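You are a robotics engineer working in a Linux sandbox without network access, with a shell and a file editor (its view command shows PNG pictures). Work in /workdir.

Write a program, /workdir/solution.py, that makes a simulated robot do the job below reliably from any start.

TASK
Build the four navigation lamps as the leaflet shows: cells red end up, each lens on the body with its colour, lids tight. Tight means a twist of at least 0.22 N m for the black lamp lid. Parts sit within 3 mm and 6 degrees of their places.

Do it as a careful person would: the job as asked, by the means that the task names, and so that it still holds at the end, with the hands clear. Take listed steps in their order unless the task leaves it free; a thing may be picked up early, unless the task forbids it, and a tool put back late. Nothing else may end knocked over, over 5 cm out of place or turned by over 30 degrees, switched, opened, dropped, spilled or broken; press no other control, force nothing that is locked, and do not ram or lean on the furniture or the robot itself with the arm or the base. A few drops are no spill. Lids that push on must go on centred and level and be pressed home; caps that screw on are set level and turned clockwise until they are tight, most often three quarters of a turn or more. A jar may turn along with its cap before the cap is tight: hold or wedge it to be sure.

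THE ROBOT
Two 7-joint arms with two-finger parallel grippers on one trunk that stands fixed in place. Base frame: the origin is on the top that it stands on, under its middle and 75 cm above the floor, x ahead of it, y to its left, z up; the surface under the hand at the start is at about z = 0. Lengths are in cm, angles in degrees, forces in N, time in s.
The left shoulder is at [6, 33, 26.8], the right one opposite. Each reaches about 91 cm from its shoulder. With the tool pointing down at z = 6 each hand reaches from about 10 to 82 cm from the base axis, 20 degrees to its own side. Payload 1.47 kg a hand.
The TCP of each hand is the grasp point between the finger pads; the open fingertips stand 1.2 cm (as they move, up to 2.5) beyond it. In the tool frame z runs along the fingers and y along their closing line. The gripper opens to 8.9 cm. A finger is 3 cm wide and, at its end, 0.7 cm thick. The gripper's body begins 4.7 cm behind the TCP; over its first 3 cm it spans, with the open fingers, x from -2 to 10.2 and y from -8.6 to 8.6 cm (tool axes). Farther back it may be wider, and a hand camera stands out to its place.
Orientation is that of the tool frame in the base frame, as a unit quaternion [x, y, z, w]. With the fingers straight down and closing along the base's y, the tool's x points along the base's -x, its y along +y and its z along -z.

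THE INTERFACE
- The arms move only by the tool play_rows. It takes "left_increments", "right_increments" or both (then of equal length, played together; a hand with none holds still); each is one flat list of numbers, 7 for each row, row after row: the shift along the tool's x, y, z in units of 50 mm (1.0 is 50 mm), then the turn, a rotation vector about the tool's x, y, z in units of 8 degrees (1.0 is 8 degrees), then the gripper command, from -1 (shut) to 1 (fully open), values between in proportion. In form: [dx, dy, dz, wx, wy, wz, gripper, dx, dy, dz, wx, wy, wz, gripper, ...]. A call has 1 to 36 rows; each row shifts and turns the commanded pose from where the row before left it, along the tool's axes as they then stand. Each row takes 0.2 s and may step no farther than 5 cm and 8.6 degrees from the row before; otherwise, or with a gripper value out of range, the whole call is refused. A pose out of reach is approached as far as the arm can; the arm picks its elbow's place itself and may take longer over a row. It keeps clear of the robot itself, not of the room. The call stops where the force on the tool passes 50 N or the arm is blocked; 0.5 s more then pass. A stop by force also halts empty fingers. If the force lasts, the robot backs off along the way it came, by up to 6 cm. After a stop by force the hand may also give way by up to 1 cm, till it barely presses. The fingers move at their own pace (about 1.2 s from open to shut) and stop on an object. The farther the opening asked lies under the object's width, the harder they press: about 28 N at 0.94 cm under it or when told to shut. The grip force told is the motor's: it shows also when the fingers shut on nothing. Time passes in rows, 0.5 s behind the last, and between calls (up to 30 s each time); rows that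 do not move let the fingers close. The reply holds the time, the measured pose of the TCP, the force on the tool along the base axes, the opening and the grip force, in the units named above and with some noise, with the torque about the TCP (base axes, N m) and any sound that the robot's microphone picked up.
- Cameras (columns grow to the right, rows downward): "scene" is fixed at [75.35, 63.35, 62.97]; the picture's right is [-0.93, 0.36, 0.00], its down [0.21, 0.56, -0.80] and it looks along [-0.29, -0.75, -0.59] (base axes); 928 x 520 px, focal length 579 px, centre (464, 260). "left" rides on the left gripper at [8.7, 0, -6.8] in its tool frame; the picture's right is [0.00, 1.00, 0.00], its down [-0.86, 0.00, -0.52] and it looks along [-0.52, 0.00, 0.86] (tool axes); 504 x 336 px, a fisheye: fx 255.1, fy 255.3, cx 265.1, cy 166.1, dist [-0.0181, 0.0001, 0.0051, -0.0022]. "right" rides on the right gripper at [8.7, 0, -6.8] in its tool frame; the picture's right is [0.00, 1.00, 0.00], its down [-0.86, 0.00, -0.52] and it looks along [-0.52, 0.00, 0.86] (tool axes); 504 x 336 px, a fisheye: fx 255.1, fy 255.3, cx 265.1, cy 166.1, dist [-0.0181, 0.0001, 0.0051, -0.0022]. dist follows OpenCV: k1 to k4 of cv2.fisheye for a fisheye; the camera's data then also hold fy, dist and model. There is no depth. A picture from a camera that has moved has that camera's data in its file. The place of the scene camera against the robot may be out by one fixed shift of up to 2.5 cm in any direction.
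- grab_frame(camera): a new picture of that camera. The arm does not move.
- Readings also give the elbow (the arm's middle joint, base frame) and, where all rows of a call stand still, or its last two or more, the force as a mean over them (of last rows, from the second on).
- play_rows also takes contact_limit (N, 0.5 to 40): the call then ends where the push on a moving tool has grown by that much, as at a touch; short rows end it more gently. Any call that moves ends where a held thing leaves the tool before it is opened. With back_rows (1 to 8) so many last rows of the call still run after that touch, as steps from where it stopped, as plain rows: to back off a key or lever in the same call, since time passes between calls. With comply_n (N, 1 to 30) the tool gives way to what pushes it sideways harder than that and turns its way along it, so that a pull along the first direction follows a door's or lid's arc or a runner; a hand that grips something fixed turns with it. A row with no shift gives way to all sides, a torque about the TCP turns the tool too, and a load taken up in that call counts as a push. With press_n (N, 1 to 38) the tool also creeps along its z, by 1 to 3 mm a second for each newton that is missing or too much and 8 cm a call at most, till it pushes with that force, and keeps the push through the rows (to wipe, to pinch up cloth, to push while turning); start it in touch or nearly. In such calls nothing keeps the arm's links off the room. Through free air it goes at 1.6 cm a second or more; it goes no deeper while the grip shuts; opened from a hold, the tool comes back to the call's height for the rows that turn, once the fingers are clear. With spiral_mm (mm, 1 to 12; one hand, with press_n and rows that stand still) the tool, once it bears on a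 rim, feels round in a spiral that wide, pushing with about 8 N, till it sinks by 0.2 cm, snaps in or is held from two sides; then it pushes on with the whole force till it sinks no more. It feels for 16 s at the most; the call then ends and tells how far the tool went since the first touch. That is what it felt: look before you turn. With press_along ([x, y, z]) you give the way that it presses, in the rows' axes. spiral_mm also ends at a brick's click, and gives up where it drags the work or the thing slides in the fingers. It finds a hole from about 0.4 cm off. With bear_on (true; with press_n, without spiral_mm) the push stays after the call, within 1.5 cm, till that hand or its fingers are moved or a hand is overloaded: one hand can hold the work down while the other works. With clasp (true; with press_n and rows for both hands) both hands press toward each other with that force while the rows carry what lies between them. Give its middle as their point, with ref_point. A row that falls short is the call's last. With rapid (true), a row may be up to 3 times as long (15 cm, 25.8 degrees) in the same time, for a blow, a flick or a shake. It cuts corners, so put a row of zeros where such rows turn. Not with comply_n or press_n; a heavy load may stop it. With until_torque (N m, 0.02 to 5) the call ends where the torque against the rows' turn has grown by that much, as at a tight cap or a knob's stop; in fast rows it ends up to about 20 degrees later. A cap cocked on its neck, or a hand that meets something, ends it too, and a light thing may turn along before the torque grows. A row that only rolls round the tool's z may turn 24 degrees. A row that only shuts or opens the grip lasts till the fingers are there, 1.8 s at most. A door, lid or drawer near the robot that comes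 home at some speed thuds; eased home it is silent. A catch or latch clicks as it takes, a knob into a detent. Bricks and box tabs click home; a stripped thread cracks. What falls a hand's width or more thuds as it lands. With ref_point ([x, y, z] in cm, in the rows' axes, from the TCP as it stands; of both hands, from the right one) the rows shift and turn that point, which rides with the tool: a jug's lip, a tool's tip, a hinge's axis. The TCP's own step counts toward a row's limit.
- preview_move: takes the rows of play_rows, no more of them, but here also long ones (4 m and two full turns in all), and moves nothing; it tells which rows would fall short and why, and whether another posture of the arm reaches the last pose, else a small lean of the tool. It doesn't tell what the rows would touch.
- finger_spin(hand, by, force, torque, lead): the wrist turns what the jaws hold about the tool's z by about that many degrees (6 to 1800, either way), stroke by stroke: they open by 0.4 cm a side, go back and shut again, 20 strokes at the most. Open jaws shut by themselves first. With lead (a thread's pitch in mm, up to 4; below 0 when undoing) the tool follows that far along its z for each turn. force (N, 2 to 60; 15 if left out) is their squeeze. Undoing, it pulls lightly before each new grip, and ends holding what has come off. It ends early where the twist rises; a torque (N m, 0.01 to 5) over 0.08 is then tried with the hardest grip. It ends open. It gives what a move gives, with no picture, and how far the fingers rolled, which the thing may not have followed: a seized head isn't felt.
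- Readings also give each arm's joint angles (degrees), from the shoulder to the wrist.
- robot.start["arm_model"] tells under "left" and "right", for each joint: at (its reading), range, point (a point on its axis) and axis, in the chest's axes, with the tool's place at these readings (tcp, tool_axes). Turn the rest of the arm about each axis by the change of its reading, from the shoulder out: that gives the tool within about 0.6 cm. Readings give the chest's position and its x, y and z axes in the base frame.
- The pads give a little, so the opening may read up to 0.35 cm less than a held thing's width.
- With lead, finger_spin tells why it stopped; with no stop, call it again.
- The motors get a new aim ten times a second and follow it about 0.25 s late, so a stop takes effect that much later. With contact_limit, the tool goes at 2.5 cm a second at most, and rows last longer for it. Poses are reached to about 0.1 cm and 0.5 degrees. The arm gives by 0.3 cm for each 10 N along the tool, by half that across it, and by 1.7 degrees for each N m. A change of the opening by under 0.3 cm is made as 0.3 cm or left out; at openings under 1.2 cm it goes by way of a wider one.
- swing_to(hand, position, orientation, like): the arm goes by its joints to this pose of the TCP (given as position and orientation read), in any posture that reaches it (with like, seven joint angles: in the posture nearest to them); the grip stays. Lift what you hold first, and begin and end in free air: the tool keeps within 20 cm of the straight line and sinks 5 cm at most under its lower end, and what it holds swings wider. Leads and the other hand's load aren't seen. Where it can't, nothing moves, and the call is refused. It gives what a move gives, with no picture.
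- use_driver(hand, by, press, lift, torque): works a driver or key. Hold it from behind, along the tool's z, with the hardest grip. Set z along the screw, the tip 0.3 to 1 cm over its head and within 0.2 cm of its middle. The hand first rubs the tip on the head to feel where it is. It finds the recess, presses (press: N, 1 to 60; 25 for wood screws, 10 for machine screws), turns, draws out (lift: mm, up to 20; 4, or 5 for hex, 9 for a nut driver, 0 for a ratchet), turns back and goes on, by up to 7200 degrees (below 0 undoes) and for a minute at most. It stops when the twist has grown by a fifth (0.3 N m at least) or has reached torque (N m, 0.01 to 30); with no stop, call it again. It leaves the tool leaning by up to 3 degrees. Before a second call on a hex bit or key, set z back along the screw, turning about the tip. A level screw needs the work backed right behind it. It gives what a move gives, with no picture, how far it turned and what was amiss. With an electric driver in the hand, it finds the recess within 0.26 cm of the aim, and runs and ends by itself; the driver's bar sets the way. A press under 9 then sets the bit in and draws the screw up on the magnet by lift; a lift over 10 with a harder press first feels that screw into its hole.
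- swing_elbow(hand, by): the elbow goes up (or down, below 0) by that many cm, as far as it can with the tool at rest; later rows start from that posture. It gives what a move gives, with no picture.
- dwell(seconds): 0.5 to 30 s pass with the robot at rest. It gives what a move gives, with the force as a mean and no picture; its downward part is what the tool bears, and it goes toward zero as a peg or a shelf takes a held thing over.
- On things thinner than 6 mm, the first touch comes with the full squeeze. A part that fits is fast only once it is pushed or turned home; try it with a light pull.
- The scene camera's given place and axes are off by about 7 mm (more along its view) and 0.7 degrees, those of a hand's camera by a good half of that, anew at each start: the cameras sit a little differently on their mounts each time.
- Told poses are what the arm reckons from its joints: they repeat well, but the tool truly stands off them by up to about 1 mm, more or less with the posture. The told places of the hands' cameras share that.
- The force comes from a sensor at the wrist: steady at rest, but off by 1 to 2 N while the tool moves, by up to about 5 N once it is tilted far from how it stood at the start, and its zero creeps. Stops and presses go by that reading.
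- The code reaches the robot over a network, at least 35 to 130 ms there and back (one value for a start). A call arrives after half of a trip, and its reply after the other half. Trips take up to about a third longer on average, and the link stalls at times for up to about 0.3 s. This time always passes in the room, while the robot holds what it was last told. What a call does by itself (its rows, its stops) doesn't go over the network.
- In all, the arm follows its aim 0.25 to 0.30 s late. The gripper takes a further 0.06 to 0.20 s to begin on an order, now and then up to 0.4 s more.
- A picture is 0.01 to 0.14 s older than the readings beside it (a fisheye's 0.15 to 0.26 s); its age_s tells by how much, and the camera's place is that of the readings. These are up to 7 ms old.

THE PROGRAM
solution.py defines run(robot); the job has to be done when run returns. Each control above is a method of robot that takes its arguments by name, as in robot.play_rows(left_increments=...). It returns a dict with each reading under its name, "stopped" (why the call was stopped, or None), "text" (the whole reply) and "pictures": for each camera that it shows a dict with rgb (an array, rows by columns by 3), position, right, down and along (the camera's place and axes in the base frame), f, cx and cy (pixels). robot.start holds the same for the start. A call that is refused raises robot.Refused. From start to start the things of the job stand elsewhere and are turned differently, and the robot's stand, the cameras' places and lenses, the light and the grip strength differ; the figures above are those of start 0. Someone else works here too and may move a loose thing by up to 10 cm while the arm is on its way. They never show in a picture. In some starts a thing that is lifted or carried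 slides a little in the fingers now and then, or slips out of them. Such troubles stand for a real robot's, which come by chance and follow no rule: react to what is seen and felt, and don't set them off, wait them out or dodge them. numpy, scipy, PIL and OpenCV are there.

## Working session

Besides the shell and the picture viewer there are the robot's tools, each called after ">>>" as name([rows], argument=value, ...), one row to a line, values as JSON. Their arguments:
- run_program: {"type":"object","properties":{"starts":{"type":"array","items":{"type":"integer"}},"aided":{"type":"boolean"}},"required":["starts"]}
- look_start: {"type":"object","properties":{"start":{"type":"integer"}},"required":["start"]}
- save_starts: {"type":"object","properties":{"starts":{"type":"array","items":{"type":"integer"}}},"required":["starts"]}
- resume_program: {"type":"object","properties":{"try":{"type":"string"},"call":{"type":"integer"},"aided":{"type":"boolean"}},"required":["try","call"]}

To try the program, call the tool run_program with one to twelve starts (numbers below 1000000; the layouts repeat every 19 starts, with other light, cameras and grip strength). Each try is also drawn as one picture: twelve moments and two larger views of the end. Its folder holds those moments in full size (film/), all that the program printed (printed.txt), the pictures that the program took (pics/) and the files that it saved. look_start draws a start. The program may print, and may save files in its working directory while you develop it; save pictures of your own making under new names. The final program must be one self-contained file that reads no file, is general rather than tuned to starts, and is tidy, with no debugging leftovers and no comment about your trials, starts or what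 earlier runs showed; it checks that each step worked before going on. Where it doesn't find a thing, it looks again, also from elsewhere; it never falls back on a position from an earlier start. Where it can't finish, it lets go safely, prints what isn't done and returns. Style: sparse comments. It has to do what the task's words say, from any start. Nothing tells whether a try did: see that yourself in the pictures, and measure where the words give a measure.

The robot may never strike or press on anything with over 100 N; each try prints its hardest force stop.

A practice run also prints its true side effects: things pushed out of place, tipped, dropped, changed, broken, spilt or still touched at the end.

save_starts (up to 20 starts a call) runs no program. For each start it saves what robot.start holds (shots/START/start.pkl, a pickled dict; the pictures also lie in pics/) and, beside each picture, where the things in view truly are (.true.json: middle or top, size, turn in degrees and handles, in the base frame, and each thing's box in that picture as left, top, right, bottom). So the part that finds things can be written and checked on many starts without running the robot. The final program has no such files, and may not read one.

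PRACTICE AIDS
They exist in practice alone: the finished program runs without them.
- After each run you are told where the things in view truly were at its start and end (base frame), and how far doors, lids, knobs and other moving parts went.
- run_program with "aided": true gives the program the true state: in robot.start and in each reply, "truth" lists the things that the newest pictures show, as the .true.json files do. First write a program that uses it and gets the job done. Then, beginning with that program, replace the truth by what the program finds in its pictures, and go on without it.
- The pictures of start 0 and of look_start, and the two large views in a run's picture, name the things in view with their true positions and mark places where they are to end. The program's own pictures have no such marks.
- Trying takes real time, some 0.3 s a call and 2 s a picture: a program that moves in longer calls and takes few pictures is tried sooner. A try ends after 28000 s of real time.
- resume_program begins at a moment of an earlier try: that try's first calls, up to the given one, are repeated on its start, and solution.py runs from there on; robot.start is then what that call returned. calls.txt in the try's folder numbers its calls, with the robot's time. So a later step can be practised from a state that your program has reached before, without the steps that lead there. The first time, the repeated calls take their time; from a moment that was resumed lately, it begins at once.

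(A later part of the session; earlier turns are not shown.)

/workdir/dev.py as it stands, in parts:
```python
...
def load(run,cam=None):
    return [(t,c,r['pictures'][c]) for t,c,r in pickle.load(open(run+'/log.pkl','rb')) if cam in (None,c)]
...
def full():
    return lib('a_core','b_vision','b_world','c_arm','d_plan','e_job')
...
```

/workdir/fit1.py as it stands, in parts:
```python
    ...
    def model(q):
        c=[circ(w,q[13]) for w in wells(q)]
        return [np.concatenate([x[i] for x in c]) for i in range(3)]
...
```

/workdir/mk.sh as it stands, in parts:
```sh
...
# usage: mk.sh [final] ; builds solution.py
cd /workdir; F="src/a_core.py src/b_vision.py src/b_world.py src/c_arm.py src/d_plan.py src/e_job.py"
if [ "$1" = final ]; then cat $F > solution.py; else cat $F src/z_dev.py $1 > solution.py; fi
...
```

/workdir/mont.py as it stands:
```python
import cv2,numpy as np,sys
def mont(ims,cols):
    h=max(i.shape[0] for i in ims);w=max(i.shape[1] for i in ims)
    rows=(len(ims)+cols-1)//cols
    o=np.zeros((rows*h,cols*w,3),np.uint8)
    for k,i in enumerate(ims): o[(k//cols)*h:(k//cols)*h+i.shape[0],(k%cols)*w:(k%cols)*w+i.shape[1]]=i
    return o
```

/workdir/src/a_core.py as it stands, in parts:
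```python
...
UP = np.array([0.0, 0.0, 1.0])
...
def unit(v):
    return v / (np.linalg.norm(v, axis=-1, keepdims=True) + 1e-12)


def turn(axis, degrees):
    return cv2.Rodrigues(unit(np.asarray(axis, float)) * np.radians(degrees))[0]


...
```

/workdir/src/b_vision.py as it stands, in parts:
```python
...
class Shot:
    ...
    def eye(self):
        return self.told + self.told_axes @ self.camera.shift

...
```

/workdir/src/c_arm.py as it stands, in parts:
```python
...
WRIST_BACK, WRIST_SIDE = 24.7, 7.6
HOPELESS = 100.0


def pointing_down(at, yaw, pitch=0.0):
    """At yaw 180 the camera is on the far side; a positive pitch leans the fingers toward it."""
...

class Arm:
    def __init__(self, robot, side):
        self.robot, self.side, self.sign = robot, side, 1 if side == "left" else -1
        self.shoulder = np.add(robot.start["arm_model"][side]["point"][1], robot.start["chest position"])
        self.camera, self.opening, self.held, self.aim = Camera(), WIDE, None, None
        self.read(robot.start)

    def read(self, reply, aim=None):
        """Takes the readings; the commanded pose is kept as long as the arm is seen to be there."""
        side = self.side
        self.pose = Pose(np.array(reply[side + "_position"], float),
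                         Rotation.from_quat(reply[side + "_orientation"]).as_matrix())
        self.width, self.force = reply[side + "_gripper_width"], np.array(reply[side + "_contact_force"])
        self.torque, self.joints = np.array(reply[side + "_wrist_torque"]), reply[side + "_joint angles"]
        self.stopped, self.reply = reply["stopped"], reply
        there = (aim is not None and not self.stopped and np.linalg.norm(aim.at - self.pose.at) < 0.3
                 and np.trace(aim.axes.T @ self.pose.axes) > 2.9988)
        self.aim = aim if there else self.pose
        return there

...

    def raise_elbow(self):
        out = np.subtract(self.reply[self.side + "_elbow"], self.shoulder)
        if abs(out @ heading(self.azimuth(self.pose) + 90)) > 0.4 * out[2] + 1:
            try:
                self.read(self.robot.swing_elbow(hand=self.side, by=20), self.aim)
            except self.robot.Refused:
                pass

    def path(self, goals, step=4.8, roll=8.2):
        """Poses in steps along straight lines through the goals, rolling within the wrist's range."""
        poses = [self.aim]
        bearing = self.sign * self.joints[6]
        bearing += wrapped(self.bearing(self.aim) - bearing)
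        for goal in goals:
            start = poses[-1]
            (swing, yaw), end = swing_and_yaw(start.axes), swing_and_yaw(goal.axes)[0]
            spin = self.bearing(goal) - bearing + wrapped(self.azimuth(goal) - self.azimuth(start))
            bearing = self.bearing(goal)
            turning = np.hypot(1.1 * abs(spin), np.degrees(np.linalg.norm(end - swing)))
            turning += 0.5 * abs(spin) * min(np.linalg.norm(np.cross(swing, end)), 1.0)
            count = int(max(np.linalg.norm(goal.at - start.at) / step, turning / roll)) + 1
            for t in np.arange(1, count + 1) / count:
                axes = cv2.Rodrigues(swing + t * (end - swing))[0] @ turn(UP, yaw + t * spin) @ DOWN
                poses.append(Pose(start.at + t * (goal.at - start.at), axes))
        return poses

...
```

```bash
cd /workdir && cat src/b_world.py src/z_dev.py; cat ik_t.py; cat dev.py
```

```text
# ---------------------------------------------------------------- the bench

def cells_of(points):
    index = np.round((points[..., :2] - GRID[0, 0, :2]) / STEP).astype(int)
    return np.clip(index[..., 0], 0, GRID.shape[0] - 1), np.clip(index[..., 1], 0, GRID.shape[1] - 1)


def disc(radius, step=STEP):
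    span = np.arange(-int(radius / step), int(radius / step) + 1) * step
    return (np.hypot(span[:, None], span) <= radius + 1e-6).astype(np.uint8)


def filled(points):
    """The grid cells within the convex hull of the points."""
    mask = np.zeros(GRID.shape[:2], np.uint8)
    cv2.fillConvexPoly(mask, cv2.convexHull(np.stack(cells_of(points)[::-1], -1).astype(np.int32)), 1)
    return mask > 0


def patches(mask, width, area):
    """The connected patches of a mask that are that wide and that large, largest first."""
    mask = cv2.morphologyEx(mask.astype(np.uint8), cv2.MORPH_OPEN, np.ones((int(width / STEP) | 1,) * 2, np.uint8))
    _, labels, stats, _ = cv2.connectedComponentsWithStats(mask)
    return [labels == i + 1 for i in np.argsort(-stats[1:, 4]) if stats[i + 1, 4] * STEP ** 2 > area]


def blobs(shots, name, z, radius, region, hollow=0.0, sign=1):
    """Places at about that height where a disc or ring of a colour stands out, best first."""
    grid = GRID[::2, ::2] + z * UP
    views = np.array([shot.plan_view([name], grid)[0] for shot in shots])
    mean = np.nansum(views, 0) / np.maximum((~np.isnan(views)).sum(0), 1)
    span = np.arange(-9, 10) * 2 * STEP
    r = np.hypot(span[:, None], span)
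    inside = (r >= hollow) & (r <= radius + 0.05)
    outside = (r > radius + 0.3) & (r < radius + 1.5) | (r < hollow - 0.9)
    kernel = sign * (inside / inside.sum() - 0.9 * outside / outside.sum())
    match = cv2.filter2D(mean.astype(np.float32), -1, kernel) * region[::2, ::2]
    best = (match == maximum_filter(match, 5)) & (match > 0.08)
    return grid[best][np.argsort(-match[best])], np.sort(match[best])[::-1]


def overlap(a, b):
    return b.distance(np.array([a.foot, a.centre, a.top])).min() < min(a.radius, a.height / 2) - 0.3


class Bench:
    """The table with its boards and leaflet, the rack and the loose parts."""

    def __init__(self, bases):
        self.bases, self.rack, self.parts, self.bumps = bases, Rack(), [], []
        self.table = self.free = np.ones(GRID.shape[:2], bool)
        self.ground = np.zeros(GRID.shape[:2], np.float32)

    def solids(self, skip=None):
        return self.rack.solids() + [part for part in self.parts if part is not skip]

    def showing(self, shots, part):
        """The pictures with a free view of the part's middle, nearest first."""
        solids, free = self.solids(part), []
        for shot in shots:
            sight = part.centre + np.outer(np.linspace(0.1, 1, 40), shot.eye - part.centre)
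            if (shot.sees(part.centre[None], solids_for(shot, solids, part))[0]
                    and np.all(self.ground[cells_of(sight)] < np.maximum(sight[:, 2], 3))):
                free.append(shot)
        return sorted(free, key=lambda shot: np.linalg.norm(shot.eye - part.centre))

    def map_ground(self, shots):
        coarse = GRID[::2, ::2]
        views = np.array([shot.plan_view(["table"], coarse) + shot.plan_view(["table", "wood"], coarse + BOARD_TOP * UP)
                          for shot in shots])
        blue, beside, wood = (cv2.resize(m, GRID.shape[1::-1]) for m in np.nansum(views, 0).astype(np.float32))
        self.table = filled(GRID[np.any(patches(blue > 0.8, 1.5, 60), 0)])
        self.ground[:] = 0
        for board in patches(self.table & (wood > 0.6 + 3 * beside), 1.0, 120):
            self.ground[filled(cv2.boxPoints(cv2.minAreaRect(GRID[board][:, :2].astype(np.float32))))] = BOARD_TOP
        hidden = self.table & (blue < 0.5) & (self.ground == 0) & ~filled(self.rack.corners(1.5))
        for stand in patches(hidden & (GRID[..., 0] < self.rack.origin[0]), 7.0, 100):
            front = np.where(stand, GRID[..., 0], 0).max(0)
            self.ground = np.maximum(self.ground, np.clip(LEAFLET_SLOPE * (front - GRID[..., 0]), 0, LEAFLET_TOP),
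                                     dtype=np.float32)
        self.free = self.table & (self.ground <= BOARD_TOP)
        for base in self.bases:
            self.free &= np.linalg.norm(GRID[..., :2] - base[:2], axis=-1) > 10

    def map_holder(self, shots):
        """Raises the ground round the holes of the cell holder, full or empty."""
        cells = [part.centre for part in self.parts if part.kind == "cell" and part.foot[2] > 0.5 < part.axis[2]]
        spots, match = blobs(shots, "value", HOLDER_TOP, 0.7, self.free & (self.ground > 0), sign=-1)
        holes = [spot for spot, dark in zip(spots, match) if dark > 25 and all(s.distance(spot) > 1 for s in self.solids())]
        spots = np.array(cells + holes).reshape(-1, 3) * (1, 1, 0)
        steps = np.linalg.norm(spots[:, None] - spots, axis=2)
        spots = spots[(np.abs(steps - HOLDER_PITCH) < 0.45).sum(1) >= 2]
        if len(spots):
            centre, size, tilt = cv2.minAreaRect(spots[:, :2].astype(np.float32))
            self.ground[filled(cv2.boxPoints((centre, np.add(size, 2 * HOLDER_RIM), tilt)))] = HOLDER_TOP

    def guesses(self, shots, sample, odd, region):
        """For each promising place, the poses that a part may have there."""
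        name, radius, half = paint(sample), sample.radius, sample.height / 2
        lying = [heading(h) for h in range(0, 180 if sample.kind == "lens" else 360, 30)]
        if sample.kind == "cell":
            looks = [("red", 4.9, 0, 1.8, [UP])]
            if odd:
                looks = [("red", 1.3, 0, 1.8, lying), ("red", 3.2, 0, 1.8, lying), ("blue", 4.2, 0, -1.4, [-UP])]
        elif sample.kind == "lens":
            looks = [(name, 3.4, 0, 0, lying)] if odd else [(name, 5.1, 1.9, half, [UP])]
        else:
            looks = [(name, 1.4, 0, 0.3, [UP])]
            if odd:
                looks = [(name, 1.4, 0, 0.3, [-UP]), (name, 3.3, 0, 0.3, [UP, -UP]), (name, radius + 0.6, 0, 0, lying)]
        for name, z, hollow, offset, axes in looks:
            spots = blobs(shots, name, z, radius, self.free & region, hollow)[0]
            clear = np.min([solid.distance(spots) for solid in self.solids()], 0) > 0.1
            yield [[sample.moved(spot - offset * axis, axis) for axis in axes] for spot in spots[clear]]

    def spot_parts(self, shots, kind, colour, count, odd=False, region=True):
        """Adds up to that many parts that the pictures show standing, or on request lying or upside down."""
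        solids, found = self.solids(), []
        for places in self.guesses(shots, Part.make(kind, colour, (0, 0, 0)), odd, region):
            for poses in places[:count + 6]:
                near = self.showing(shots, poses[0])[:6]
                guess = max(poses, key=lambda g: likeness(g, near[:3], solids)[0])
                part, agree = locate(guess, near, solids)
                score, views = likeness(part, near, solids)
                if views >= 2 and -0.5 < part.centre[2] - part.drop < HOLDER_TOP + 0.6:
                    found.append((score + agree, part))
        added = []
        for score, part in sorted(found, key=lambda f: -f[0]):
            if score > 1.15 and len(added) < count and not any(overlap(part, other) for other in solids + added):
                added.append(part)
        self.parts += added
        return added

    def wanted(self):
        """Kind, colour and number of the parts that are neither in a lamp nor known to lie about."""
        known = [(p.kind, p.colour) for p in self.parts] + [(seat[0], c) for seat, c in self.rack.filled.items()]
        return [(kind, colour, count - known.count((kind, colour))) for kind, colour, count in STOCK
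                if count > known.count((kind, colour))]

    def spot_wanted(self, shots, region=True):
        for odd in (False, True):
            for kind, colour, count in self.wanted():
                self.spot_parts(shots, kind, colour, count, odd, region)

    def forget_gone(self, shots):
        """Drops the parts that the pictures show not to be where they were; gives them."""
        gone = []
        for part in self.parts:
            near = [s for s in self.showing(shots, part) if np.linalg.norm(s.eye - part.centre) < 34]
            score, views = likeness(part, near, self.solids(part))
            if views and score < 0.3:
                gone.append(part)
        self.parts = [part for part in self.parts if part not in gone]
        return gone


class Relief:
    """The heights of all that stands on the bench, each widened by several margins."""
    MARGINS = (0.25, 0.6, 1.2)

    def __init__(self, bench, solids):
        tops = np.zeros_like(bench.ground)
        shapes = [bench.rack.corners() + PLATE_TOP * UP] + [solid.rims() for solid in solids + bench.bumps]
        for points in sorted(shapes, key=lambda p: p[:, 2].max()):
            tops[filled(points)] = points[:, 2].max()
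        self.height = np.maximum(bench.ground, tops)
        self.layers = np.stack([cv2.dilate(self.height, disc(margin)) for margin in self.MARGINS], -1)

    def depth(self, pose, points):
        """For each margin, how deep the lowest of these points of the tool lies in the relief."""
        points = pose.at + points @ pose.axes.T
        return (self.layers[cells_of(points)] - points[:, 2:]).max(0)

    def crowding(self, pose, opening):
        return float(np.clip(self.depth(pose, hand_points(round(opening, 1))), 0, (0.8, 1.0, 1.0)) @ (40, 3, 1))


import pickle, time, traceback
LOG, NOTES = [], []
def note(*a):
    NOTES.append(' '.join(np.array2string(x, precision=2, suppress_small=True) if isinstance(x, np.ndarray) else ('%.2f' % x if isinstance(x, (float, np.floating)) else str(x)) for x in a))
def brief(x):
    if isinstance(x, Part): return '%s%s/%s' % (x.name, np.round(x.centre, 2).tolist(), np.round(x.axis, 3).tolist())
    if isinstance(x, Arm): return x.side
    if isinstance(x, Pose): return 'P%s y%.0f l%.0f' % (np.round(x.at, 2).tolist(), swing_and_yaw(x.axes)[1], angle(x.axes[:, 2], -UP))
    if isinstance(x, Shot): return 'shot%d' % x.n
    if isinstance(x, (list, tuple)): return '(' + ' '.join(brief(y) for y in x) + ')'
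    if isinstance(x, (float, np.floating)): return '%.2f' % x
    if isinstance(x, np.ndarray): return str(np.round(x, 2).tolist())
    return str(x)
CALLS = [0]; DEPTH = [0]; PHASE = ['']
def traced(cls, name):
    f = getattr(cls, name)
    def g(self, *a, **k):
        note(' ' * DEPTH[0] + '>' + name, brief(a)); DEPTH[0] += 1; old = PHASE[0]; PHASE[0] = name
        try: r = f(self, *a, **k)
        finally: DEPTH[0] -= 1; PHASE[0] = old
        if r is not None: note(' ' * DEPTH[0] + '<' + name, brief(r))
        if name == 'confirm' and hasattr(self, 'checked'): note(' ' * DEPTH[0] + ' checked', brief(self.checked))
        if name in ('survey', 'search_near', 'search_all'): note('parts', brief(self.bench.parts), 'wanted', self.bench.wanted())
        return r
    setattr(cls, name, g)
for n in 'survey search_near search_all find_rack refine take mark_obstacle lose check_hold set_down push_home feel_home insert screw confirm fill'.split():
    if hasattr(Job, n): traced(Job, n)
_fit = fit_part
def fit_part(part, shots, *a, **k):
    r = _fit(part, shots, *a, **k)
    if PHASE[0] in ('check_hold', 'refine', 'confirm'):
        P = shots[-1].pose
        note(' ' * DEPTH[0] + 'fit', brief(r[0].to_tool(P)) if PHASE[0] == 'check_hold' else brief(r[0]), r[1])
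    return r
_rfit = Rack.fit
def rfit(self, *a, **k):
    r = _rfit(self, *a, **k); note(' ' * DEPTH[0] + 'rack', self.origin, self.yaw, r); return r
Rack.fit = rfit
_read = Arm.read
def read(self, reply, aim=None):
    r = _read(self, reply, aim)
    note(' ' * DEPTH[0] + '#%d' % CALLS[0], self.side[0], 't%.0f' % reply['time_s'], brief(self.pose), 'err', None if aim is None else self.pose.at - aim.at, 'w', self.width, 'F', self.force, 'J', [int(j) for j in self.joints], self.stopped or '',
         [l for l in reply['text'].split('\n') if l and not l.startswith(('left', 'right', 'chest', 'time', 'stopped', 'truth'))] or '')
    return r
Arm.read = read
_look = Arm.look
def look(self):
    s = _look(self); s.n = len(LOG); c = self.camera; job = JOB[0]
    pic = dict(rgb=s.raw.astype(np.uint8), position=s.told, right=s.told_axes[:, 0], down=s.told_axes[:, 1], along=s.told_axes[:, 2], f=s.focal[0], fy=s.focal[1], cx=s.middle[0], cy=s.middle[1], dist=s.dist[:4][::-1])
    pic['rgb'] = CALLS[0]
    tup = lambda p: p and (p.kind, p.colour, p.centre.copy(), p.axis.copy())
    LOG.append(dict(side=self.side, tag=PHASE[0], pic=pic, pose=tuple(self.pose), w=self.width, truth=TRUTH[0], cam=(c.shift, c.twist, c.gains), held=tup(self.held),
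                    rack=(job.rack.origin, job.rack.yaw, list(job.rack.colours), dict(job.rack.filled)), parts=[tup(p) for p in job.bench.parts]))
    note(' ' * DEPTH[0] + '#%d' % CALLS[0], 'shot%d' % s.n)
    return s
Arm.look = look
JOB, TRUTH = [None], [None]
_init = Job.__init__
def init(self, robot): JOB[0] = self; _init(self, robot)
Job.__init__ = init
class Counting:
    def __init__(s, r): s.r = r; s.start = r.start; s.Refused = r.Refused
    def __getattr__(s, n):
        f = getattr(s.r, n)
        def g(**k):
            CALLS[0] += 1
            try: r = f(**k)
            except s.Refused as e: note('REFUSED', n, e); raise
            if n == 'grab_frame': TRUTH[0] = r.get('truth')
            if n == 'preview_move' and 'every row is in reach' not in r: note('preview', r['text'][:200])
            return r
        return g
_run = run
def run(robot):
    try: _run(Counting(robot))
    except Exception: traceback.print_exc(); note(traceback.format_exc())
    open('notes.txt', 'w').write('\n'.join(NOTES) + '\n'); pickle.dump(LOG, open('log.pkl', 'wb')); np.save('ground.npy', JOB[0].bench.ground)
    T = '\n'.join(NOTES)
    print('filled', len(JOB[0].rack.filled), 'tight', len(JOB[0].tight), {n: T.count('>' + n) for n in 'take search_near search_all find_rack mark_obstacle set_down push_home feel_home'.split()}, 'cpu %.0f' % time.process_time())
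from dev import *
L=full(); D,M=pickle.load(open('runs/016_start1/ik.pkl','rb')); M=M['right']
P,A,at,T=map(np.array,(M['point'],M['axis'],M['at'],M['tcp']))
def jac(q):
    rot,sh=np.eye(3),np.zeros(3); ps,ax=[],[]
    for p,a,c in zip(P,A,q-at):
        p,a=sh+rot@p,rot@a; ps.append(p); ax.append(a); r=L.turn(a,c); rot,sh=r@rot,p+r@(sh-p)
    tcp=sh+rot@T; return np.vstack([np.cross(ax,tcp-np.array(ps)).T,np.array(ax).T]),tcp
def sim(w,show=False):
    q=None; E=[]
    for a,b in zip(D,D[1:]):
        if b[0]!='rows': q=None; continue
        if q is None: q=np.array(a[2])
        d=np.r_[b[3]-a[3],Rot.from_matrix(b[4]@a[4].T).as_rotvec()]/6
        for k in range(6):
            J=jac(q)[0]; q=q+np.degrees(w*(np.linalg.pinv(J*w)@d))
        E.append(q-b[2])
        if show: print(np.round(b[2]),np.round(q-b[2],1))
    return np.ravel(E)
sim(np.ones(7),True)
import numpy as np, cv2, pickle
from scipy.spatial.transform import Rotation as Rot
from mont import mont
class V:
    def __init__(s,pic,cal=np.zeros(6)):
        s.rgb=pic['rgb']; s.p0=np.array(pic['position'],float)
        R=np.c_[pic['right'],pic['down'],pic['along']]; u,_,vt=np.linalg.svd(R); s.R0=u@vt
        s.f=np.array([pic['f'],pic.get('fy',pic['f'])]); s.c=np.array([pic['cx'],pic['cy']]); s.k=pic.get('dist'); s.set(cal)
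    def set(s,cal):
        s.p=s.p0+s.R0@cal[:3]; s.R=s.R0@Rot.from_rotvec(cal[3:6]).as_matrix()
    def proj(s,P):
        q=(P-s.p)@s.R
        if s.k is None: return q[...,:2]/q[...,2:]*s.f+s.c
        r=np.hypot(q[...,0],q[...,1])+1e-12; t=np.arctan2(r,q[...,2]); t2=t*t; k=s.k
        d=t*(1+t2*(k[0]+t2*(k[1]+t2*(k[2]+t2*k[3]))))
        return q[...,:2]*(d/r)[...,None]*s.f+s.c
    def ortho(s,x0,x1,y0,y1,z,res=20):
        X,Y=np.meshgrid(np.arange(x0,x1,1/res),np.arange(y0,y1,1/res),indexing='ij')
        uv=s.proj(np.stack([X,Y,np.full_like(X,z)],-1)).astype(np.float32)
        return cv2.remap(s.rgb,uv[...,0],uv[...,1],cv2.INTER_CUBIC)
def load(run,cam=None):
    return [(t,c,r['pictures'][c]) for t,c,r in pickle.load(open(run+'/log.pkl','rb')) if cam in (None,c)]
from scipy.optimize import least_squares
from scipy.ndimage import gaussian_filter1d
def samp(img,uv):
    sh=uv.shape[:-1]; uv=uv.reshape(-1,1,2).astype(np.float32)
    from scipy.ndimage import map_coordinates
    return map_coordinates(img,[uv[:,0,1],uv[:,0,0]],order=1,mode='nearest').reshape(sh)
def edge(v,img,P,T,O,reach,sign):
    uv=v.proj(P); t=v.proj(P+.01*T)-uv; n=np.c_[t[:,1],-t[:,0]]; n/=np.linalg.norm(n,axis=1)[:,None]+1e-12
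    n*=np.sign(((v.proj(P+.01*O)-uv)*n).sum(1))[:,None]
    s=np.arange(-reach-2,reach+2.01,.25)
    pr=samp(img,uv[:,None]+s[None,:,None]*n[:,None]); g=gaussian_filter1d(pr,2.5,axis=1,order=1)*4
    g=np.abs(g) if sign==0 else g*sign
    k=8+np.argmax(g[:,8:-8],1); i=np.arange(len(k))
    a,b,c=g[i,k-1],g[i,k],g[i,k+1]; ok=(b>a)&(b>c)
    d=s[k]+.25*np.clip(.5*(a-c)/(a-2*b+c-1e-9),-1,1)
    ok&=(uv[:,0]>30)&(uv[:,0]<498)&(uv[:,1]>4)&(uv[:,1]<210)
    return uv+d[:,None]*n,n,b*ok
def circ(c,r,n=24):
    a=np.arange(n)*2*np.pi/n; o=np.c_[np.cos(a),np.sin(a),0*a]
    return c+r*o,np.c_[-o[:,1],o[:,0],0*a],o
def lib(*files):
    import types,sys
    m=types.ModuleType('L'); sys.modules['L']=m
    exec(compile(''.join(open('src/'+f+'.py').read() for f in files),'lib','exec'),m.__dict__); return m
def shots_from(L,run,cam,camera,tags=None,w=8.9):
    Rc=np.c_[[0,1,0],[-.8562,0,-.5168],[-.5168,0,.8562]]; o=[]
    for t,c,p in load(run,cam):
        if tags is None or t in tags:
            v=V(p); R=v.R0@Rc.T; s=L.Shot(p,camera,(v.p0-R@[8.65,0,-6.75],R),w); s.tag=t; o.append(s)
    return o
def survey(L,run):
    log=pickle.load(open(run+'/log.pkl','rb')); cams={'left':L.Camera(),'right':L.Camera()}; out={'left':[],'right':[]}
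    for e in log:
        s=L.Shot(e['pic'],cams[e['side']],e['pose'],e['w']); s.tag=e['tag']; s.truth=e.get('truth'); out[e['side']].append(s)
    return out
def draw(L,s,parts=(),scale=1,col=(0,255,255)):
    im=cv2.resize(np.ascontiguousarray(s.raw[...,::-1]).astype(np.uint8),None,fx=scale,fy=scale,interpolation=cv2.INTER_CUBIC)
    for p in parts:
        ln=L.outline(p,s.eye)
        for u,v in (s.project(ln[0])+.5)*scale-.5:
            if 0<=u<im.shape[1] and 0<=v<im.shape[0]: im[int(round(v))%im.shape[0],int(round(u))%im.shape[1]]=col
    return im
def calibrated(L,run):
    S=survey(L,run); racks={}
    for side,sh in S.items():
        r=L.Rack(); r.search([s for s in sh if s.tag=='survey']); R=[s for s in sh if s.tag=='rack']
        r.balance(R); r.fit(R+[sh[5]],(8,6,4,3,2,1.5,1.5),True); r.read_colours(R); racks[side]=r
    return S,racks
def crop(L,s,p,parts=None,size=4.2,out=250):
    c=s.project(p.centre); h=size*s.focal[0]/np.linalg.norm(p.centre-s.eye); k=out/(2*h)
    M=np.array([[k,0,out/2-k*c[0]],[0,k,out/2-k*c[1]]])
    im=cv2.warpAffine(np.ascontiguousarray(s.raw[...,::-1]).astype(np.uint8),M,(out,out),flags=cv2.INTER_CUBIC)
    im=(255*(im/255.)**.75).astype(np.uint8)
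    for q in ([p] if parts is None else parts):
        for u in s.project(L.outline(q,s.eye)[0]):
            u=M@np.r_[u,1]; cv2.circle(im,(int(u[0]*8),int(u[1]*8)),6,(255,0,255) if q.colour!='red' else (0,255,0),-1,cv2.LINE_AA,3)
    return im
def cached(L,run):
    S=survey(L,run); c=pickle.load(open(run+'/cal.pkl','rb')); racks={}
    for k in S:
        C=S[k][0].camera; r=racks[k]=L.Rack(); C.shift,C.twist,C.gains,r.origin,r.yaw,r.colours=c[k]
    return S,racks
def full():
    return lib('a_core','b_vision','b_world','c_arm','d_plan','e_job')
class Run:
    def __init__(s,L,run):
        s.L,s.run=L,run if '/' in run else 'runs/'+run; s.log=pickle.load(open(s.run+'/log.pkl','rb'))
    def shot(s,n):
        L,e=s.L,s.log[n]; pic=dict(e['pic']); pic['rgb']=cv2.imread(sorted(__import__('glob').glob(s.run+'/pics/*.png'),key=lambda f:int(f.split('/')[-1].split('_')[0]))[-len(s.log):][n])[...,::-1]
        c=L.Camera(); c.shift,c.twist,c.gains=e['cam']; sh=L.Shot(pic,c,L.Pose(*e['pose']),e['w']); sh.e=e; sh.n=n
        sh.held=e['held'] and L.Part.make(*e['held']); sh.load=sh.held and sh.held.to_world(sh.pose); return sh
    def bench(s,n):
        L,e=s.L,s.log[n]; b=L.Bench([]); r=b.rack; r.origin,r.yaw,r.colours,r.filled=e['rack']; r.filled=dict(r.filled)
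        b.parts=[L.Part.make(*p) for p in e['parts']]; b.ground=np.load(s.run+'/ground.npy'); return b
    def img(s,n):
        return np.ascontiguousarray(s.shot(n).raw[...,::-1]).astype(np.uint8)
def tile(ims,cols,name='/tmp/t.png'):
    h=max(i.shape[0] for i in ims); w=max(i.shape[1] for i in ims); rows=(len(ims)+cols-1)//cols; o=np.zeros((rows*h,cols*w,3),np.uint8)
    for k,i in enumerate(ims): o[k//cols*h:k//cols*h+i.shape[0],k%cols*w:k%cols*w+i.shape[1]]=i
    cv2.imwrite(name,o)
def label(im,t):
    cv2.putText(im,str(t),(4,14),0,.5,(0,255,255),1,cv2.LINE_AA); return im
```

```bash
cd /workdir; cat hold_t.py; cat src/x8.py; python - <<'E'
import pickle,numpy as np
D,M=pickle.load(open('runs/016_start1/ik.pkl','rb'))
np.set_printoptions(precision=2,suppress=True,linewidth=150)
for s in M:
    print(s)
    for k,v in M[s].items(): print(' ',k,np.array(v).tolist())
E
ls runs | tail -20
```

```text
import sys,time; from dev import *
L=full()
import dataclasses
if len(sys.argv)>1 and sys.argv[1]=='m':
    L.SHAPES['lid']=L.SHAPES['lid']._replace(marks=((2.39,0.08),)); sys.argv.pop(1)
kinds=sys.argv[1].split(',')
for run in sys.argv[2:]:
    R=Run(L,run); g=R.log
    for n in range(3,len(g)):
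        if g[n]['held'] and not g[n-1]['held'] and g[n]['held'][0] in kinds:
            s=R.shot(n); b=R.bench(n); was=s.load; s.load=None; y=s.pose.axes[:,1]; y=L.unit(y*(1,1,0)); F=np.c_[np.cross(y,L.UP),y,L.UP]; so=b.solids()
            pv=was.top-was.axis*was.shape.bite/2
            def f(g_,sh,ti,fine=(3.,2.,1.5,1.5)): return L.fit_part(g_,[s],so,(),fine,sh,ti,F,pv)
            t0=f(was,(.02,.06,.03),(.6,.3,.01))
            t1=max((f(was.moved(was.centre-d*L.UP),(.02,.06,.3),(.6,.3,.01)) for d in (0,.2,.4,.6,.8)),key=lambda x:x[1])
            t2=max((f(was.moved(was.centre-d*L.UP),(.02,.06,.3),(.6,5,.01)) for d in (0,.2,.4,.6,.8)),key=lambda x:x[1])
            t3=max((f(was.moved(was.centre-d*L.UP),(.5,.06,.3),(.6,5,.01)) for d in (0,.2,.4,.6,.8)),key=lambda x:x[1])
            def sh(t): p,a=t; d=(p.foot-was.foot)@F; return '%5.2f %5.2f %5.2f %4.1f|%.2f'%(*d,np.degrees((p.axis-was.axis)@F[:,0]),a)
            print(run[-1],n,was.kind[:3],'  '.join(map(sh,(t0,t1,t2,t3))))

def _run(robot):
    job = Job(robot)
    job.park(job.arms[1])
    arm = job.arms[0]
    D = []
    def rec(tag): D.append((tag, arm.reply['time_s'], list(arm.joints), arm.pose.at, arm.pose.axes, arm.reply['right_elbow']))
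    def swing(pose, like):
        try: arm.read(robot.swing_to(hand='right', position=[float(v) for v in pose.at], orientation=[float(v) for v in Rotation.from_matrix(pose.axes).as_quat()], like=[float(v) for v in like]), pose)
        except robot.Refused: pass
        note('like', np.array(like)); rec('swing')
    def slow(goal, n=3):
        poses = arm.path([goal])
        for i in range(0, len(poses) - 1, n):
            arm.play(arm.rows(poses[i:i + n + 1]), poses[i:i + n + 1][-1]); rec('rows')
    def bias(j1):
        j = np.array(arm.joints); d = j1 - j[0]; j[0] += d; j[2] -= d
        swing(arm.aim, j)
    rec('start')
    slow(arm.facing((45, -35, 22), 0))
    bias(40)
    slow(arm.facing((45, -35, 22), 110))
    slow(arm.facing((45, -35, 22), -110))
    bias(30)
    slow(arm.facing((58, 5, 22), 0))
    slow(arm.facing((40, -43, 22), 0))
    bias(30)
    slow(arm.facing((66, -45, 22), 0))
    bias(20)
    slow(arm.facing((50, -6, 22), -110))
    slow(arm.facing((36, -40, 22), 0))
    for k in range(4): arm.play([arm.row()] * 10, arm.aim); rec('still')
    for at, b, like in (((58, 5, 22), 100, (35, 25, 0, 95, 0, 60, 100)), ((45, -40, 22), -100, (15, -15, -25, 125, 0, 70, -100)), ((60, -40, 22), 0, (10, 10, -20, 105, 0, 60, 0))):
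        swing(arm.facing(at, b), like)
    pickle.dump((D, robot.start['arm_model']), open('ik.pkl', 'wb'))
left
  at [39.44, -12.96, -13.74, 123.6, -3.26, 69.06, -152.79]
  range [[-175.0, 175.0], [-116.0, 118.0], [-175.0, 175.0], [-3.0, 181.0], [-175.0, 175.0], [-95.0, 178.0], [-175.0, 175.0]]
  point [[6.0, 33.0, 0.0], [6.0, 33.0, 0.0], [0.92, 37.18, 28.56], [5.55, 34.98, 29.7], [36.66, 19.48, 24.67], [36.66, 19.48, 24.67], [43.42, 16.01, 14.97]]
  axis [[0.0, 0.0, -1.0], [0.6353, 0.7723, 0.0], [0.1732, -0.1425, -0.9745], [0.4384, 0.8972, -0.0533], [-0.8305, 0.427, 0.3578], [0.4572, 0.8893, -0.0001], [0.0004, -0.0001, 1.0]]
  slides [False, False, False, False, False, False, False]
  tcp [43.41, 16.01, -0.01]
  tool_axes [[-1.0, 0.0, 0.0004], [0.0, 1.0, 0.0001], [-0.0004, 0.0001, -1.0]]
right
  at [58.96, -28.49, -21.98, 123.2, -10.35, 83.65, -139.39]
  range [[-175.0, 175.0], [-116.0, 118.0], [-175.0, 175.0], [-3.0, 181.0], [-175.0, 175.0], [-95.0, 178.0], [-175.0, 175.0]]
  point [[6.0, -33.0, 0.0], [6.0, -33.0, 0.0], [-1.21, -44.97, 25.76], [2.68, -42.32, 28.08], [30.08, -20.68, 31.85], [30.08, -20.68, 31.85], [35.85, -15.74, 22.14]]
  axis [[0.0, 0.0, 1.0], [-0.8568, 0.5156, 0.0], [-0.2459, -0.4087, 0.8789], [-0.625, 0.76, 0.1785], [0.7546, 0.6467, -0.1112], [-0.6507, 0.7593, -0.0001], [-0.0004, -0.0004, -1.0]]
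  slides [False, False, False, False, False, False, False]
  tcp [35.84, -15.74, 7.16]
  tool_axes [[-1.0, 0.0003, 0.0004], [0.0003, 1.0, -0.0004], [-0.0004, -0.0004, -1.0]]
007_start0
008_start0
009_start0
011_start24
011_start5
012_start102
012_start103
012_start16
012_start2
013_start100
013_start105
013_start106
013_start108
013_start115
013_start118
014_start0
014_start1
014_start2
015_start0
016_start1
```

```bash
cd /workdir && grep -n "3\.12\|3\.63" runs/014_start*/notes.txt | head; f=runs/014_start0/notes.txt; for f in runs/014_start*/notes.txt; do n=$(grep -n "w 3.63" $f | head -1 | cut -d: -f1); [ -n "$n" ] && { echo $f; sed -n "$((n-22)),$((n+4))p" $f | cut -c1-230; }; done
```

```text
runs/014_start0/notes.txt:60:  #53 r t111 P[50.11, -36.51, 15.19] y110 l0 err [-0.02 -0.    0.09] w 3.12 F [-0.6 -0.3  0.2] el56  
runs/014_start0/notes.txt:62:  #55 r t114 P[50.06, -36.51, 11.77] y-180 l2 err [ 0.03  0.01 -0.03] w 3.12 F [-0.3  0.   0. ] el56  
runs/014_start0/notes.txt:68:  #57 r t115 P[50.09, -36.51, 9.51] y-180 l0 err [ 0.03 -0.03  0.01] w 3.12 F [-0.5 -0.3  0. ] el55  
runs/014_start0/notes.txt:69:  #58 r t117 P[50.1, -36.45, 7.28] y-180 l0 err [0.04 0.03 0.03] w 3.12 F [-0.4  0.2  0.1] el55  
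runs/014_start0/notes.txt:536:  #277 r t411 P[36.41, -20.27, 3.47] y-90 l20 err [0.   0.   0.01] w 3.63 F [-0.5  0.4  0.2] el56  
runs/014_start0/notes.txt:537:  #278 r t412 P[36.39, -20.29, 6.0] y-90 l20 err [-0.02 -0.02  0.04] w 3.12 F [-0.6  0.3  0.2] el56  
runs/014_start0/notes.txt:971:   #499 l t778 P[43.63, -11.9, 12.63] y-105 l0 err [-0.07 -0.04  0.53] w 5.39 F [ 1.2 -0.4 -0.2] el48 stopped in row 7 (left hand): the force on the tool changed by as much as was asked; the commanded pose now lies on the row's line, as far along as the tool got 
runs/014_start1/notes.txt:58:  #51 l t100 P[48.75, -12.95, 14.98] y65 l0 err [-0.19  0.05 -0.12] w 3.12 F [-0.3  0.1  0.1] el48  
runs/014_start1/notes.txt:60:  #53 l t104 P[48.77, -12.96, 11.63] y135 l1 err [-0.12  0.05 -0.19] w 3.12 F [-0.2 -0.2  0.1] el47  
runs/014_start1/notes.txt:66:  #55 l t105 P[48.84, -13.01, 9.41] y135 l0 err [-0.17  0.02 -0.21] w 3.12 F [-0.2 -0.1  0. ] el46  
runs/014_start0/notes.txt
  #266 r t398 P[55.76, -11.56, 9.68] y-165 l1 err [-0.    0.03  0.12] w 5.08 F [-0.2 -0.1  0.1] el52  
  #267 r t399 P[55.77, -11.59, 13.65] y-165 l1 err [ 0.01 -0.    0.09] w 5.08 F [-0.3  0.1 -0.1] el53  
  >confirm (right (ring 2 0) ring[55.8, -11.58, 7.53]/[-0.003, 0.003, 1.0])
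   #268 shot82
   rack [49.67 -6.71  0.  ] 1.07 0.98
   fit ring[55.87, -11.56, 7.72]/[0.002, 0.01, 1.0] 0.81
   checked ([0.1, 0.03, 0.12] 0.57 0.81 (0.81 1))
>fill ((ring 1 0))
 >take ((right ring[36.32, -21.03, 1.23]/[0.015, 0.337, 0.942] P[36.35, -20.34, 3.17] y-90 l20 5.58))
  #270 r t402 P[36.29, -21.06, 15.12] y-173 l0 err [-0.03 -0.03  0.02] w 5.61 F [ 0.  -0.3 -0.2] el56  
  #271 shot83
  #272 r t406 P[36.3, -20.34, 7.9] y-90 l20 err [-0.05 -0.    0.06] w 5.61 F [ 0.   0.4 -0.3] el56  
  #273 shot84
  >refine (ring[36.32, -21.03, 1.23]/[0.015, 0.337, 0.942] (shot83 shot84))
   fit ring[36.3, -20.96, 1.2]/[0.001, 0.335, 0.942] 0.88
  <refine ring[36.3, -20.96, 1.2]/[0.001, 0.335, 0.942]
  #274 r t407 P[36.28, -20.3, 5.49] y-90 l20 err [-0.02 -0.03  0.1 ] w 5.61 F [-0.4  0.3  0.3] el56  
  #275 r t409 P[36.41, -20.27, 3.46] y-90 l20 err [ 0.11 -0.    0.32] w 5.61 F [-0.6  0.3  0. ] el56 stopped in row 7 (right hand): the force on the tool changed by as much as was asked; the commanded pose now lies on the row's li
  #276 shot85
  >refine (ring[36.3, -20.96, 1.2]/[0.001, 0.335, 0.942] (shot83 shot84 shot85))
   fit ring[36.3, -20.96, 1.2]/[0.001, 0.336, 0.942] 0.83
  <refine ring[36.3, -20.96, 1.2]/[0.001, 0.336, 0.942]
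  #277 r t411 P[36.41, -20.27, 3.47] y-90 l20 err [0.   0.   0.01] w 3.63 F [-0.5  0.4  0.2] el56  
  #278 r t412 P[36.39, -20.29, 6.0] y-90 l20 err [-0.02 -0.02  0.04] w 3.12 F [-0.6  0.3  0.2] el56  
  #279 r t413 P[36.41, -20.29, 6.43] y-90 l20 err [ 0.   -0.02 -9.04] w 0.84 F [-0.1  0.3  0.3] el56 stopped in row 1 (right hand): the held thing left the tool; the commanded pose is now the measured one 
  >search_near (right [36.39, -20.29, 6.0])
   #280 r t416 P[35.02, -18.82, 21.96] y-47 l0 err [-0.01 -0.   -0.04] w 8.89 F [-0.3 -0.1 -0.2] el55  
```

```bash
cd /workdir && cp -r src src_014 && python - <<'E'
import re
p='src/c_arm.py'; s=open(p).read()
s=s.replace('''class Arm:
    def __init__(self, robot, side):
        self.robot, self.side, self.sign = robot, side, 1 if side == "left" else -1
        self.shoulder = np.add(robot.start["arm_model"][side]["point"][1], robot.start["chest position"])
''','''class Linkage:
    """The joints of one arm. It has one to spare, so the elbow can swivel while the tool stands still."""

    def __init__(self, model, first_range):
        self.points, self.axes, self.zero, self.tcp = (np.array(model[key]) for key in ("point", "axis", "at", "tcp"))
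        self.first_range = first_range

    def lay_out(self, joints):
        """The Jacobian, and how far the elbow leans out of the upright plane through shoulder and wrist."""
        spin, shift, points, axes = np.eye(3), np.zeros(3), [], []
        for point, axis, change in zip(self.points, self.axes, joints - self.zero):
            points.append(shift + spin @ point)
            axes.append(spin @ axis)
            step = turn(axes[-1], change)
            spin, shift = step @ spin, points[-1] + step @ (shift - points[-1])
        out, elbow = unit(points[5] - points[1]), points[3] - points[1]
        side = unit(np.cross(UP, out))
        lean = np.degrees(np.arctan2(elbow @ side, elbow @ np.cross(out, side)))
        return np.vstack([np.cross(axes, shift + spin @ self.tcp - points).T, np.transpose(axes)]), lean

    def discomfort(self, joints, poses):
        """A cost for following the poses from these joint angles, with the least motion as the arm does."""
        worst, (low, high) = 0.0, self.first_range
        for a, b in zip(poses, poses[1:]):
            step = np.r_[b.at - a.at, cv2.Rodrigues(b.axes @ a.axes.T)[0].ravel()]
            change = 0.0
            for _ in range(2):
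                jacobian, lean = self.lay_out(joints + change / 2)
                change = np.degrees(jacobian.T @ np.linalg.solve(jacobian @ jacobian.T + 1e-3 * np.eye(6), step))
            joints = joints + change
            worst = max(worst, abs(lean) / 20 + max(abs(lean) - 40, 0) / 10 + max(low - joints[0], joints[0] - high, 0) / 3)
        return worst

    def swivel(self, joints, sign, count):
        """Joint angles with the same pose of the tool, ever farther one way round."""
        way = sign * np.linalg.svd(self.lay_out(joints)[0])[2][-1]
        for _ in range(count):
            for _ in range(2):
                null = np.linalg.svd(self.lay_out(joints + 6 * way)[0])[2][-1]
                way = null * np.sign(null @ way)
            joints = joints + 12 * way
            yield joints


class Arm:
    def __init__(self, robot, side):
        self.robot, self.side, self.sign = robot, side, 1 if side == "left" else -1
        self.linkage = Linkage(robot.start["arm_model"][side], FIRST_JOINT[side])
        self.shoulder = self.linkage.points[1] + robot.start["chest position"]
''')
s=s.replace('''HOPELESS = 100.0
''','''HOPELESS = 100.0
# Within these angles of the first joint, the shoulder's housing is turned away from the table's things.
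FIRST_JOINT = {"left": (-70, 62), "right": (0, 110)}
''')
a=s.index('    def raise_elbow'); b=s.index('    def path')
s=s[:a]+'''    def postures(self, goals):
        """The postures to swivel through so as to pass the goals in comfort; none if the present one will do."""
        poses, ways = self.path(goals, 8.0, 20.0), []
        now = self.linkage.discomfort(self.joints, poses)
        if now < 2.2:
            return []
        for sign in (-1, 1):
            track = list(self.linkage.swivel(self.joints, sign, 20))
            ways += [(self.linkage.discomfort(track[i], poses) + i / 20, track[i::-3][::-1]) for i in range(1, 20, 2)]
        cost, way = min(ways, key=lambda w: w[0])
        return way if cost < now - 0.6 else []

    def swing(self, joints):
        pose = dict(position=self.aim.at.tolist(), orientation=Rotation.from_matrix(self.aim.axes).as_quat().tolist())
        try:
            self.read(self.robot.swing_to(hand=self.side, like=joints.tolist(), **pose), self.aim)
        except self.robot.Refused:
            pass

'''+s[b:]
s=s.replace('''        self.torque, self.joints = np.array(reply[side + "_wrist_torque"]), reply[side + "_joint angles"]
''','''        self.joints = np.array(reply[side + "_joint angles"])
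''')
open(p,'w').write(s)
E
cat > pos_t.py <<'E'
from dev import *
import time
L=full(); D,M=pickle.load(open('runs/016_start1/ik.pkl','rb'))
np.set_printoptions(precision=1,suppress=True,linewidth=150)
K=L.Linkage(M['right'],(0,110))
def tcp(q):
    spin,shift=np.eye(3),np.zeros(3)
    for p,a,c in zip(K.points,K.axes,q-K.zero):
        p,a=shift+spin@p,spin@a; r=L.turn(a,c); spin,shift=r@spin,p+r@(shift-p)
    return shift+spin@K.tcp
for d in D[::7]:
    q=np.array(d[2]); t=time.time()
    tr=list(K.swivel(q,1,20)); 
    print(q,'lean %.0f'%K.lay_out(q)[1],'->',tr[2],'%.0f'%K.lay_out(tr[2])[1],'%.0f'%K.lay_out(tr[-1])[1],'drift %.2f'%np.linalg.norm(tcp(tr[-1])-tcp(q)),'mid',tcp((q+tr[2])/2)-tcp(q),'%.3f'%(time.time()-t))
E
python pos_t.py
```

```text
[  59.   -28.5  -22.   123.2  -10.4   83.7 -139.4] lean -16 -> [  84.5  -36.5  -38.8  122.3  -21.9   87.9 -127.5] -35 -178 drift 0.09 mid [-0.2 -0.2  0.5] 0.009
[ 19.3 -19.2 -15.9 133.8  -5.9  64.9 -19.3] lean -6 -> [ 44.2 -23.8 -37.7 133.4 -15.8  66.7 -10.7] -18 -152 drift 0.07 mid [-0.  -0.   0.4] 0.008
[ 49.8 -22.5 -48.  133.  -18.5  63.7 -72.7] lean -20 -> [ 70.  -36.5 -62.5 131.6 -33.9  70.8 -59.8] -38 -173 drift 0.08 mid [-0.1 -0.   0.7] 0.008
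[ 30.  -17.  -30.6 133.4  -9.6  61.7  29.9] lean -10 -> [ 54.  -24.3 -51.5 132.8 -20.8  64.5  39.2] -22 -158 drift 0.08 mid [-0.  -0.1  0.5] 0.008
[ 36.1  -5.8 -22.8 124.2  -2.7  61.3  85. ] lean -3 -> [ 61.8  -8.  -47.3 124.1  -6.8  61.6  88.3] -7 -133 drift 0.09 mid [ 0.  -0.   0.2] 0.008
[ 31.6  -5.6 -15.5 124.3  -1.6  60.9   9.6] lean -2 -> [ 57.3  -7.1 -40.2 124.2  -5.1  61.1  12.4] -5 -126 drift 0.08 mid [ 0.  -0.   0.2] 0.008
[ 38.4  21.2 -45.4  97.9  16.2  67.5  20.4] lean 16 -> [ 17.   16.6 -19.7  98.3   6.1  66.   27.2] 6 -86 drift 0.04 mid [-0.1 -0.1 -0.5] 0.008
[ 51.6 -55.3 -50.8 144.1 -40.   81.   37.3] lean -54 -> [ 68.3 -74.6 -55.1 141.7 -52.7  97.6  50.6] -80 176 drift 0.06 mid [-0.2  0.1  0.5] 0.008
```

```bash
cd /workdir && grep -n -A22 ">screw" runs/014_start2/notes.txt | sed -n 1,30p | cut -c1-330; grep -h "rolled" runs/014_start*/notes.txt | cut -c1-420 | head -4
```

```text
813:  >screw (left (lid 0 0))
814-   #402 l t552 P[59.35, -9.39, 12.51] y6 l1 err None w 5.22 F [-1.9  2.2  1.4] el40  
815-   #403 l t553 P[59.33, -9.41, 12.48] y6 l2 err [-0.02 -0.02 -0.03] w 6.36 F [ 0.2 -0.4  0.5] el40  
816-   #404 l t554 P[59.32, -9.41, 12.6] y6 l1 err [-0.01  0.04 -0.  ] w 6.36 F [-0.1 -0.1  0.1] el40  
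817-   #405 l t557 P[59.35, -9.4, 12.54] y-79 l1 err [ 0.02  0.05 -0.06] w 6.36 F [0.2 0.1 0.2] el41  
818-   #406 l t559 P[59.36, -9.38, 12.66] y-79 l1 err [0.03 0.07 0.06] w 5.33 F [0.3 0.  0.4] el41  
819-   #407 l t563 P[59.36, -9.33, 12.5] y-7 l0 err None w 5.25 F [-0.6  3.1  2. ] el40  
820-   #408 l t564 P[59.3, -9.42, 12.38] y-7 l1 err [-0.06 -0.09 -0.12] w 6.36 F [ 0.3 -0.2  0. ] el40  
821-   #409 l t565 P[59.3, -9.59, 12.49] y-7 l1 err [-0.03 -0.14 -0.03] w 6.36 F [0.4 0.  0.2] el40  
822-   #410 l t568 P[59.32, -9.55, 12.5] y-79 l1 err [-0.01 -0.1  -0.02] w 6.36 F [0.2 0.  0.4] el41  
823-   #411 l t570 P[59.38, -9.52, 12.49] y-79 l0 err [ 0.05 -0.07 -0.03] w 5.37 F [ 4.  -1.6  0.4] el41  
824-   #412 l t573 P[59.49, -9.37, 12.36] y-7 l0 err None w 5.37 F [1.4 3.5 1. ] el40  
825-   #413 l t574 P[59.29, -9.6, 12.29] y-7 l1 err [-0.2  -0.23 -0.07] w 6.36 F [-0.2 -0.2  0.1] el40  
826-   #414 l t575 P[59.35, -9.43, 12.4] y-7 l0 err [ 0.02  0.02 -0.04] w 6.36 F [0.4 0.  0.1] el40  
827-   #415 l t578 P[59.31, -9.39, 12.43] y-149 l0 err [-0.02  0.06 -0.01] w 6.36 F [0.4 0.7 0.3] el42  
828-   #416 l t606 P[59.48, -9.36, 12.41] y180 l0 err None w 6.62 F [0.1 0.2 0.4] el42 the twist at the wrist rose to the torque asked for ['fingers rolled: 265.0', 'strokes: 4']
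829-  #417 l t606 P[59.48, -9.36, 12.41] y180 l0 err [0. 0. 0.] w 6.62 F [0.3 0.1 0.6] el42  
830-  #418 l t608 P[59.5, -9.35, 16.41] y180 l0 err [0.02 0.01 0.  ] w 6.62 F [0.2 0.  0.2] el42  
831-  >confirm (left (lid 0 0) lid[59.3, -9.33, 10.46]/[0.031, -0.003, 1.0])
832-   #419 shot113
833-   rack [54.51 -3.28  0.02] 88.54 1.00
834-   fit lid[59.33, -9.4, 10.44]/[0.019, 0.001, 1.0] 0.94
835-   checked ([-0.03, 0.01, 0.02] 1.06 0.94 (0.84 1))
--
870:  >screw (left (lid 2 0))
871-   #436 l t633 P[59.73, 2.67, 12.61] y21 l0 err None w 5.22 F [0.  4.1 0.6] el47  
872-   #437 l t634 P[59.73, 2.67, 12.6] y21 l0 err [ 0.    0.   -0.01] w 6.36 F [ 0.   0.2 -0.1] el47  
873-   #438 l t635 P[59.59, 2.39, 12.48] y21 l0 err [-0.06 -0.13 -0.03] w 6.36 F [ 0.3 -0.1  0.5] el47  
874-   #439 l t638 P[59.53, 2.34, 12.49] y-70 l0 err [-0.12 -0.18 -0.02] w 6.36 F [-0.1 -0.1 -0.2] el48  
875-   #440 l t640 P[59.73, 2.41, 12.58] y-70 l0 err [ 0.08 -0.11  0.07] w 5.25 F [3.7 0.5 0.4] el48  
   #442 r t667 P[55.66, -11.66, 12.34] y-126 l0 err None w 6.64 F [-0.7  0.2  0. ] el52 the twist at the wrist rose to the torque asked for ['fingers rolled: 256.0', 'strokes: 4']
   #480 l t754 P[55.49, -1.65, 12.22] y126 l0 err None w 6.64 F [ 0.7 -0.1 -0.5] el48 the twist at the wrist rose to the torque asked for ['fingers rolled: 252.0', 'strokes: 4']
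   #514 l t826 P[43.73, -11.81, 12.26] y1 l0 err None w 6.71 F [ 0.8  0.  -0.3] el46 the twist at the wrist rose to the torque asked for ['fingers rolled: 211.0', 'strokes: 3']
   #552 l t903 P[43.54, -1.81, 12.24] y8 l0 err None w 6.56 F [ 0.9  0.  -0.5] el53 the twist at the wrist rose to the torque asked for ['fingers rolled: 211.0', 'strokes: 3']
```

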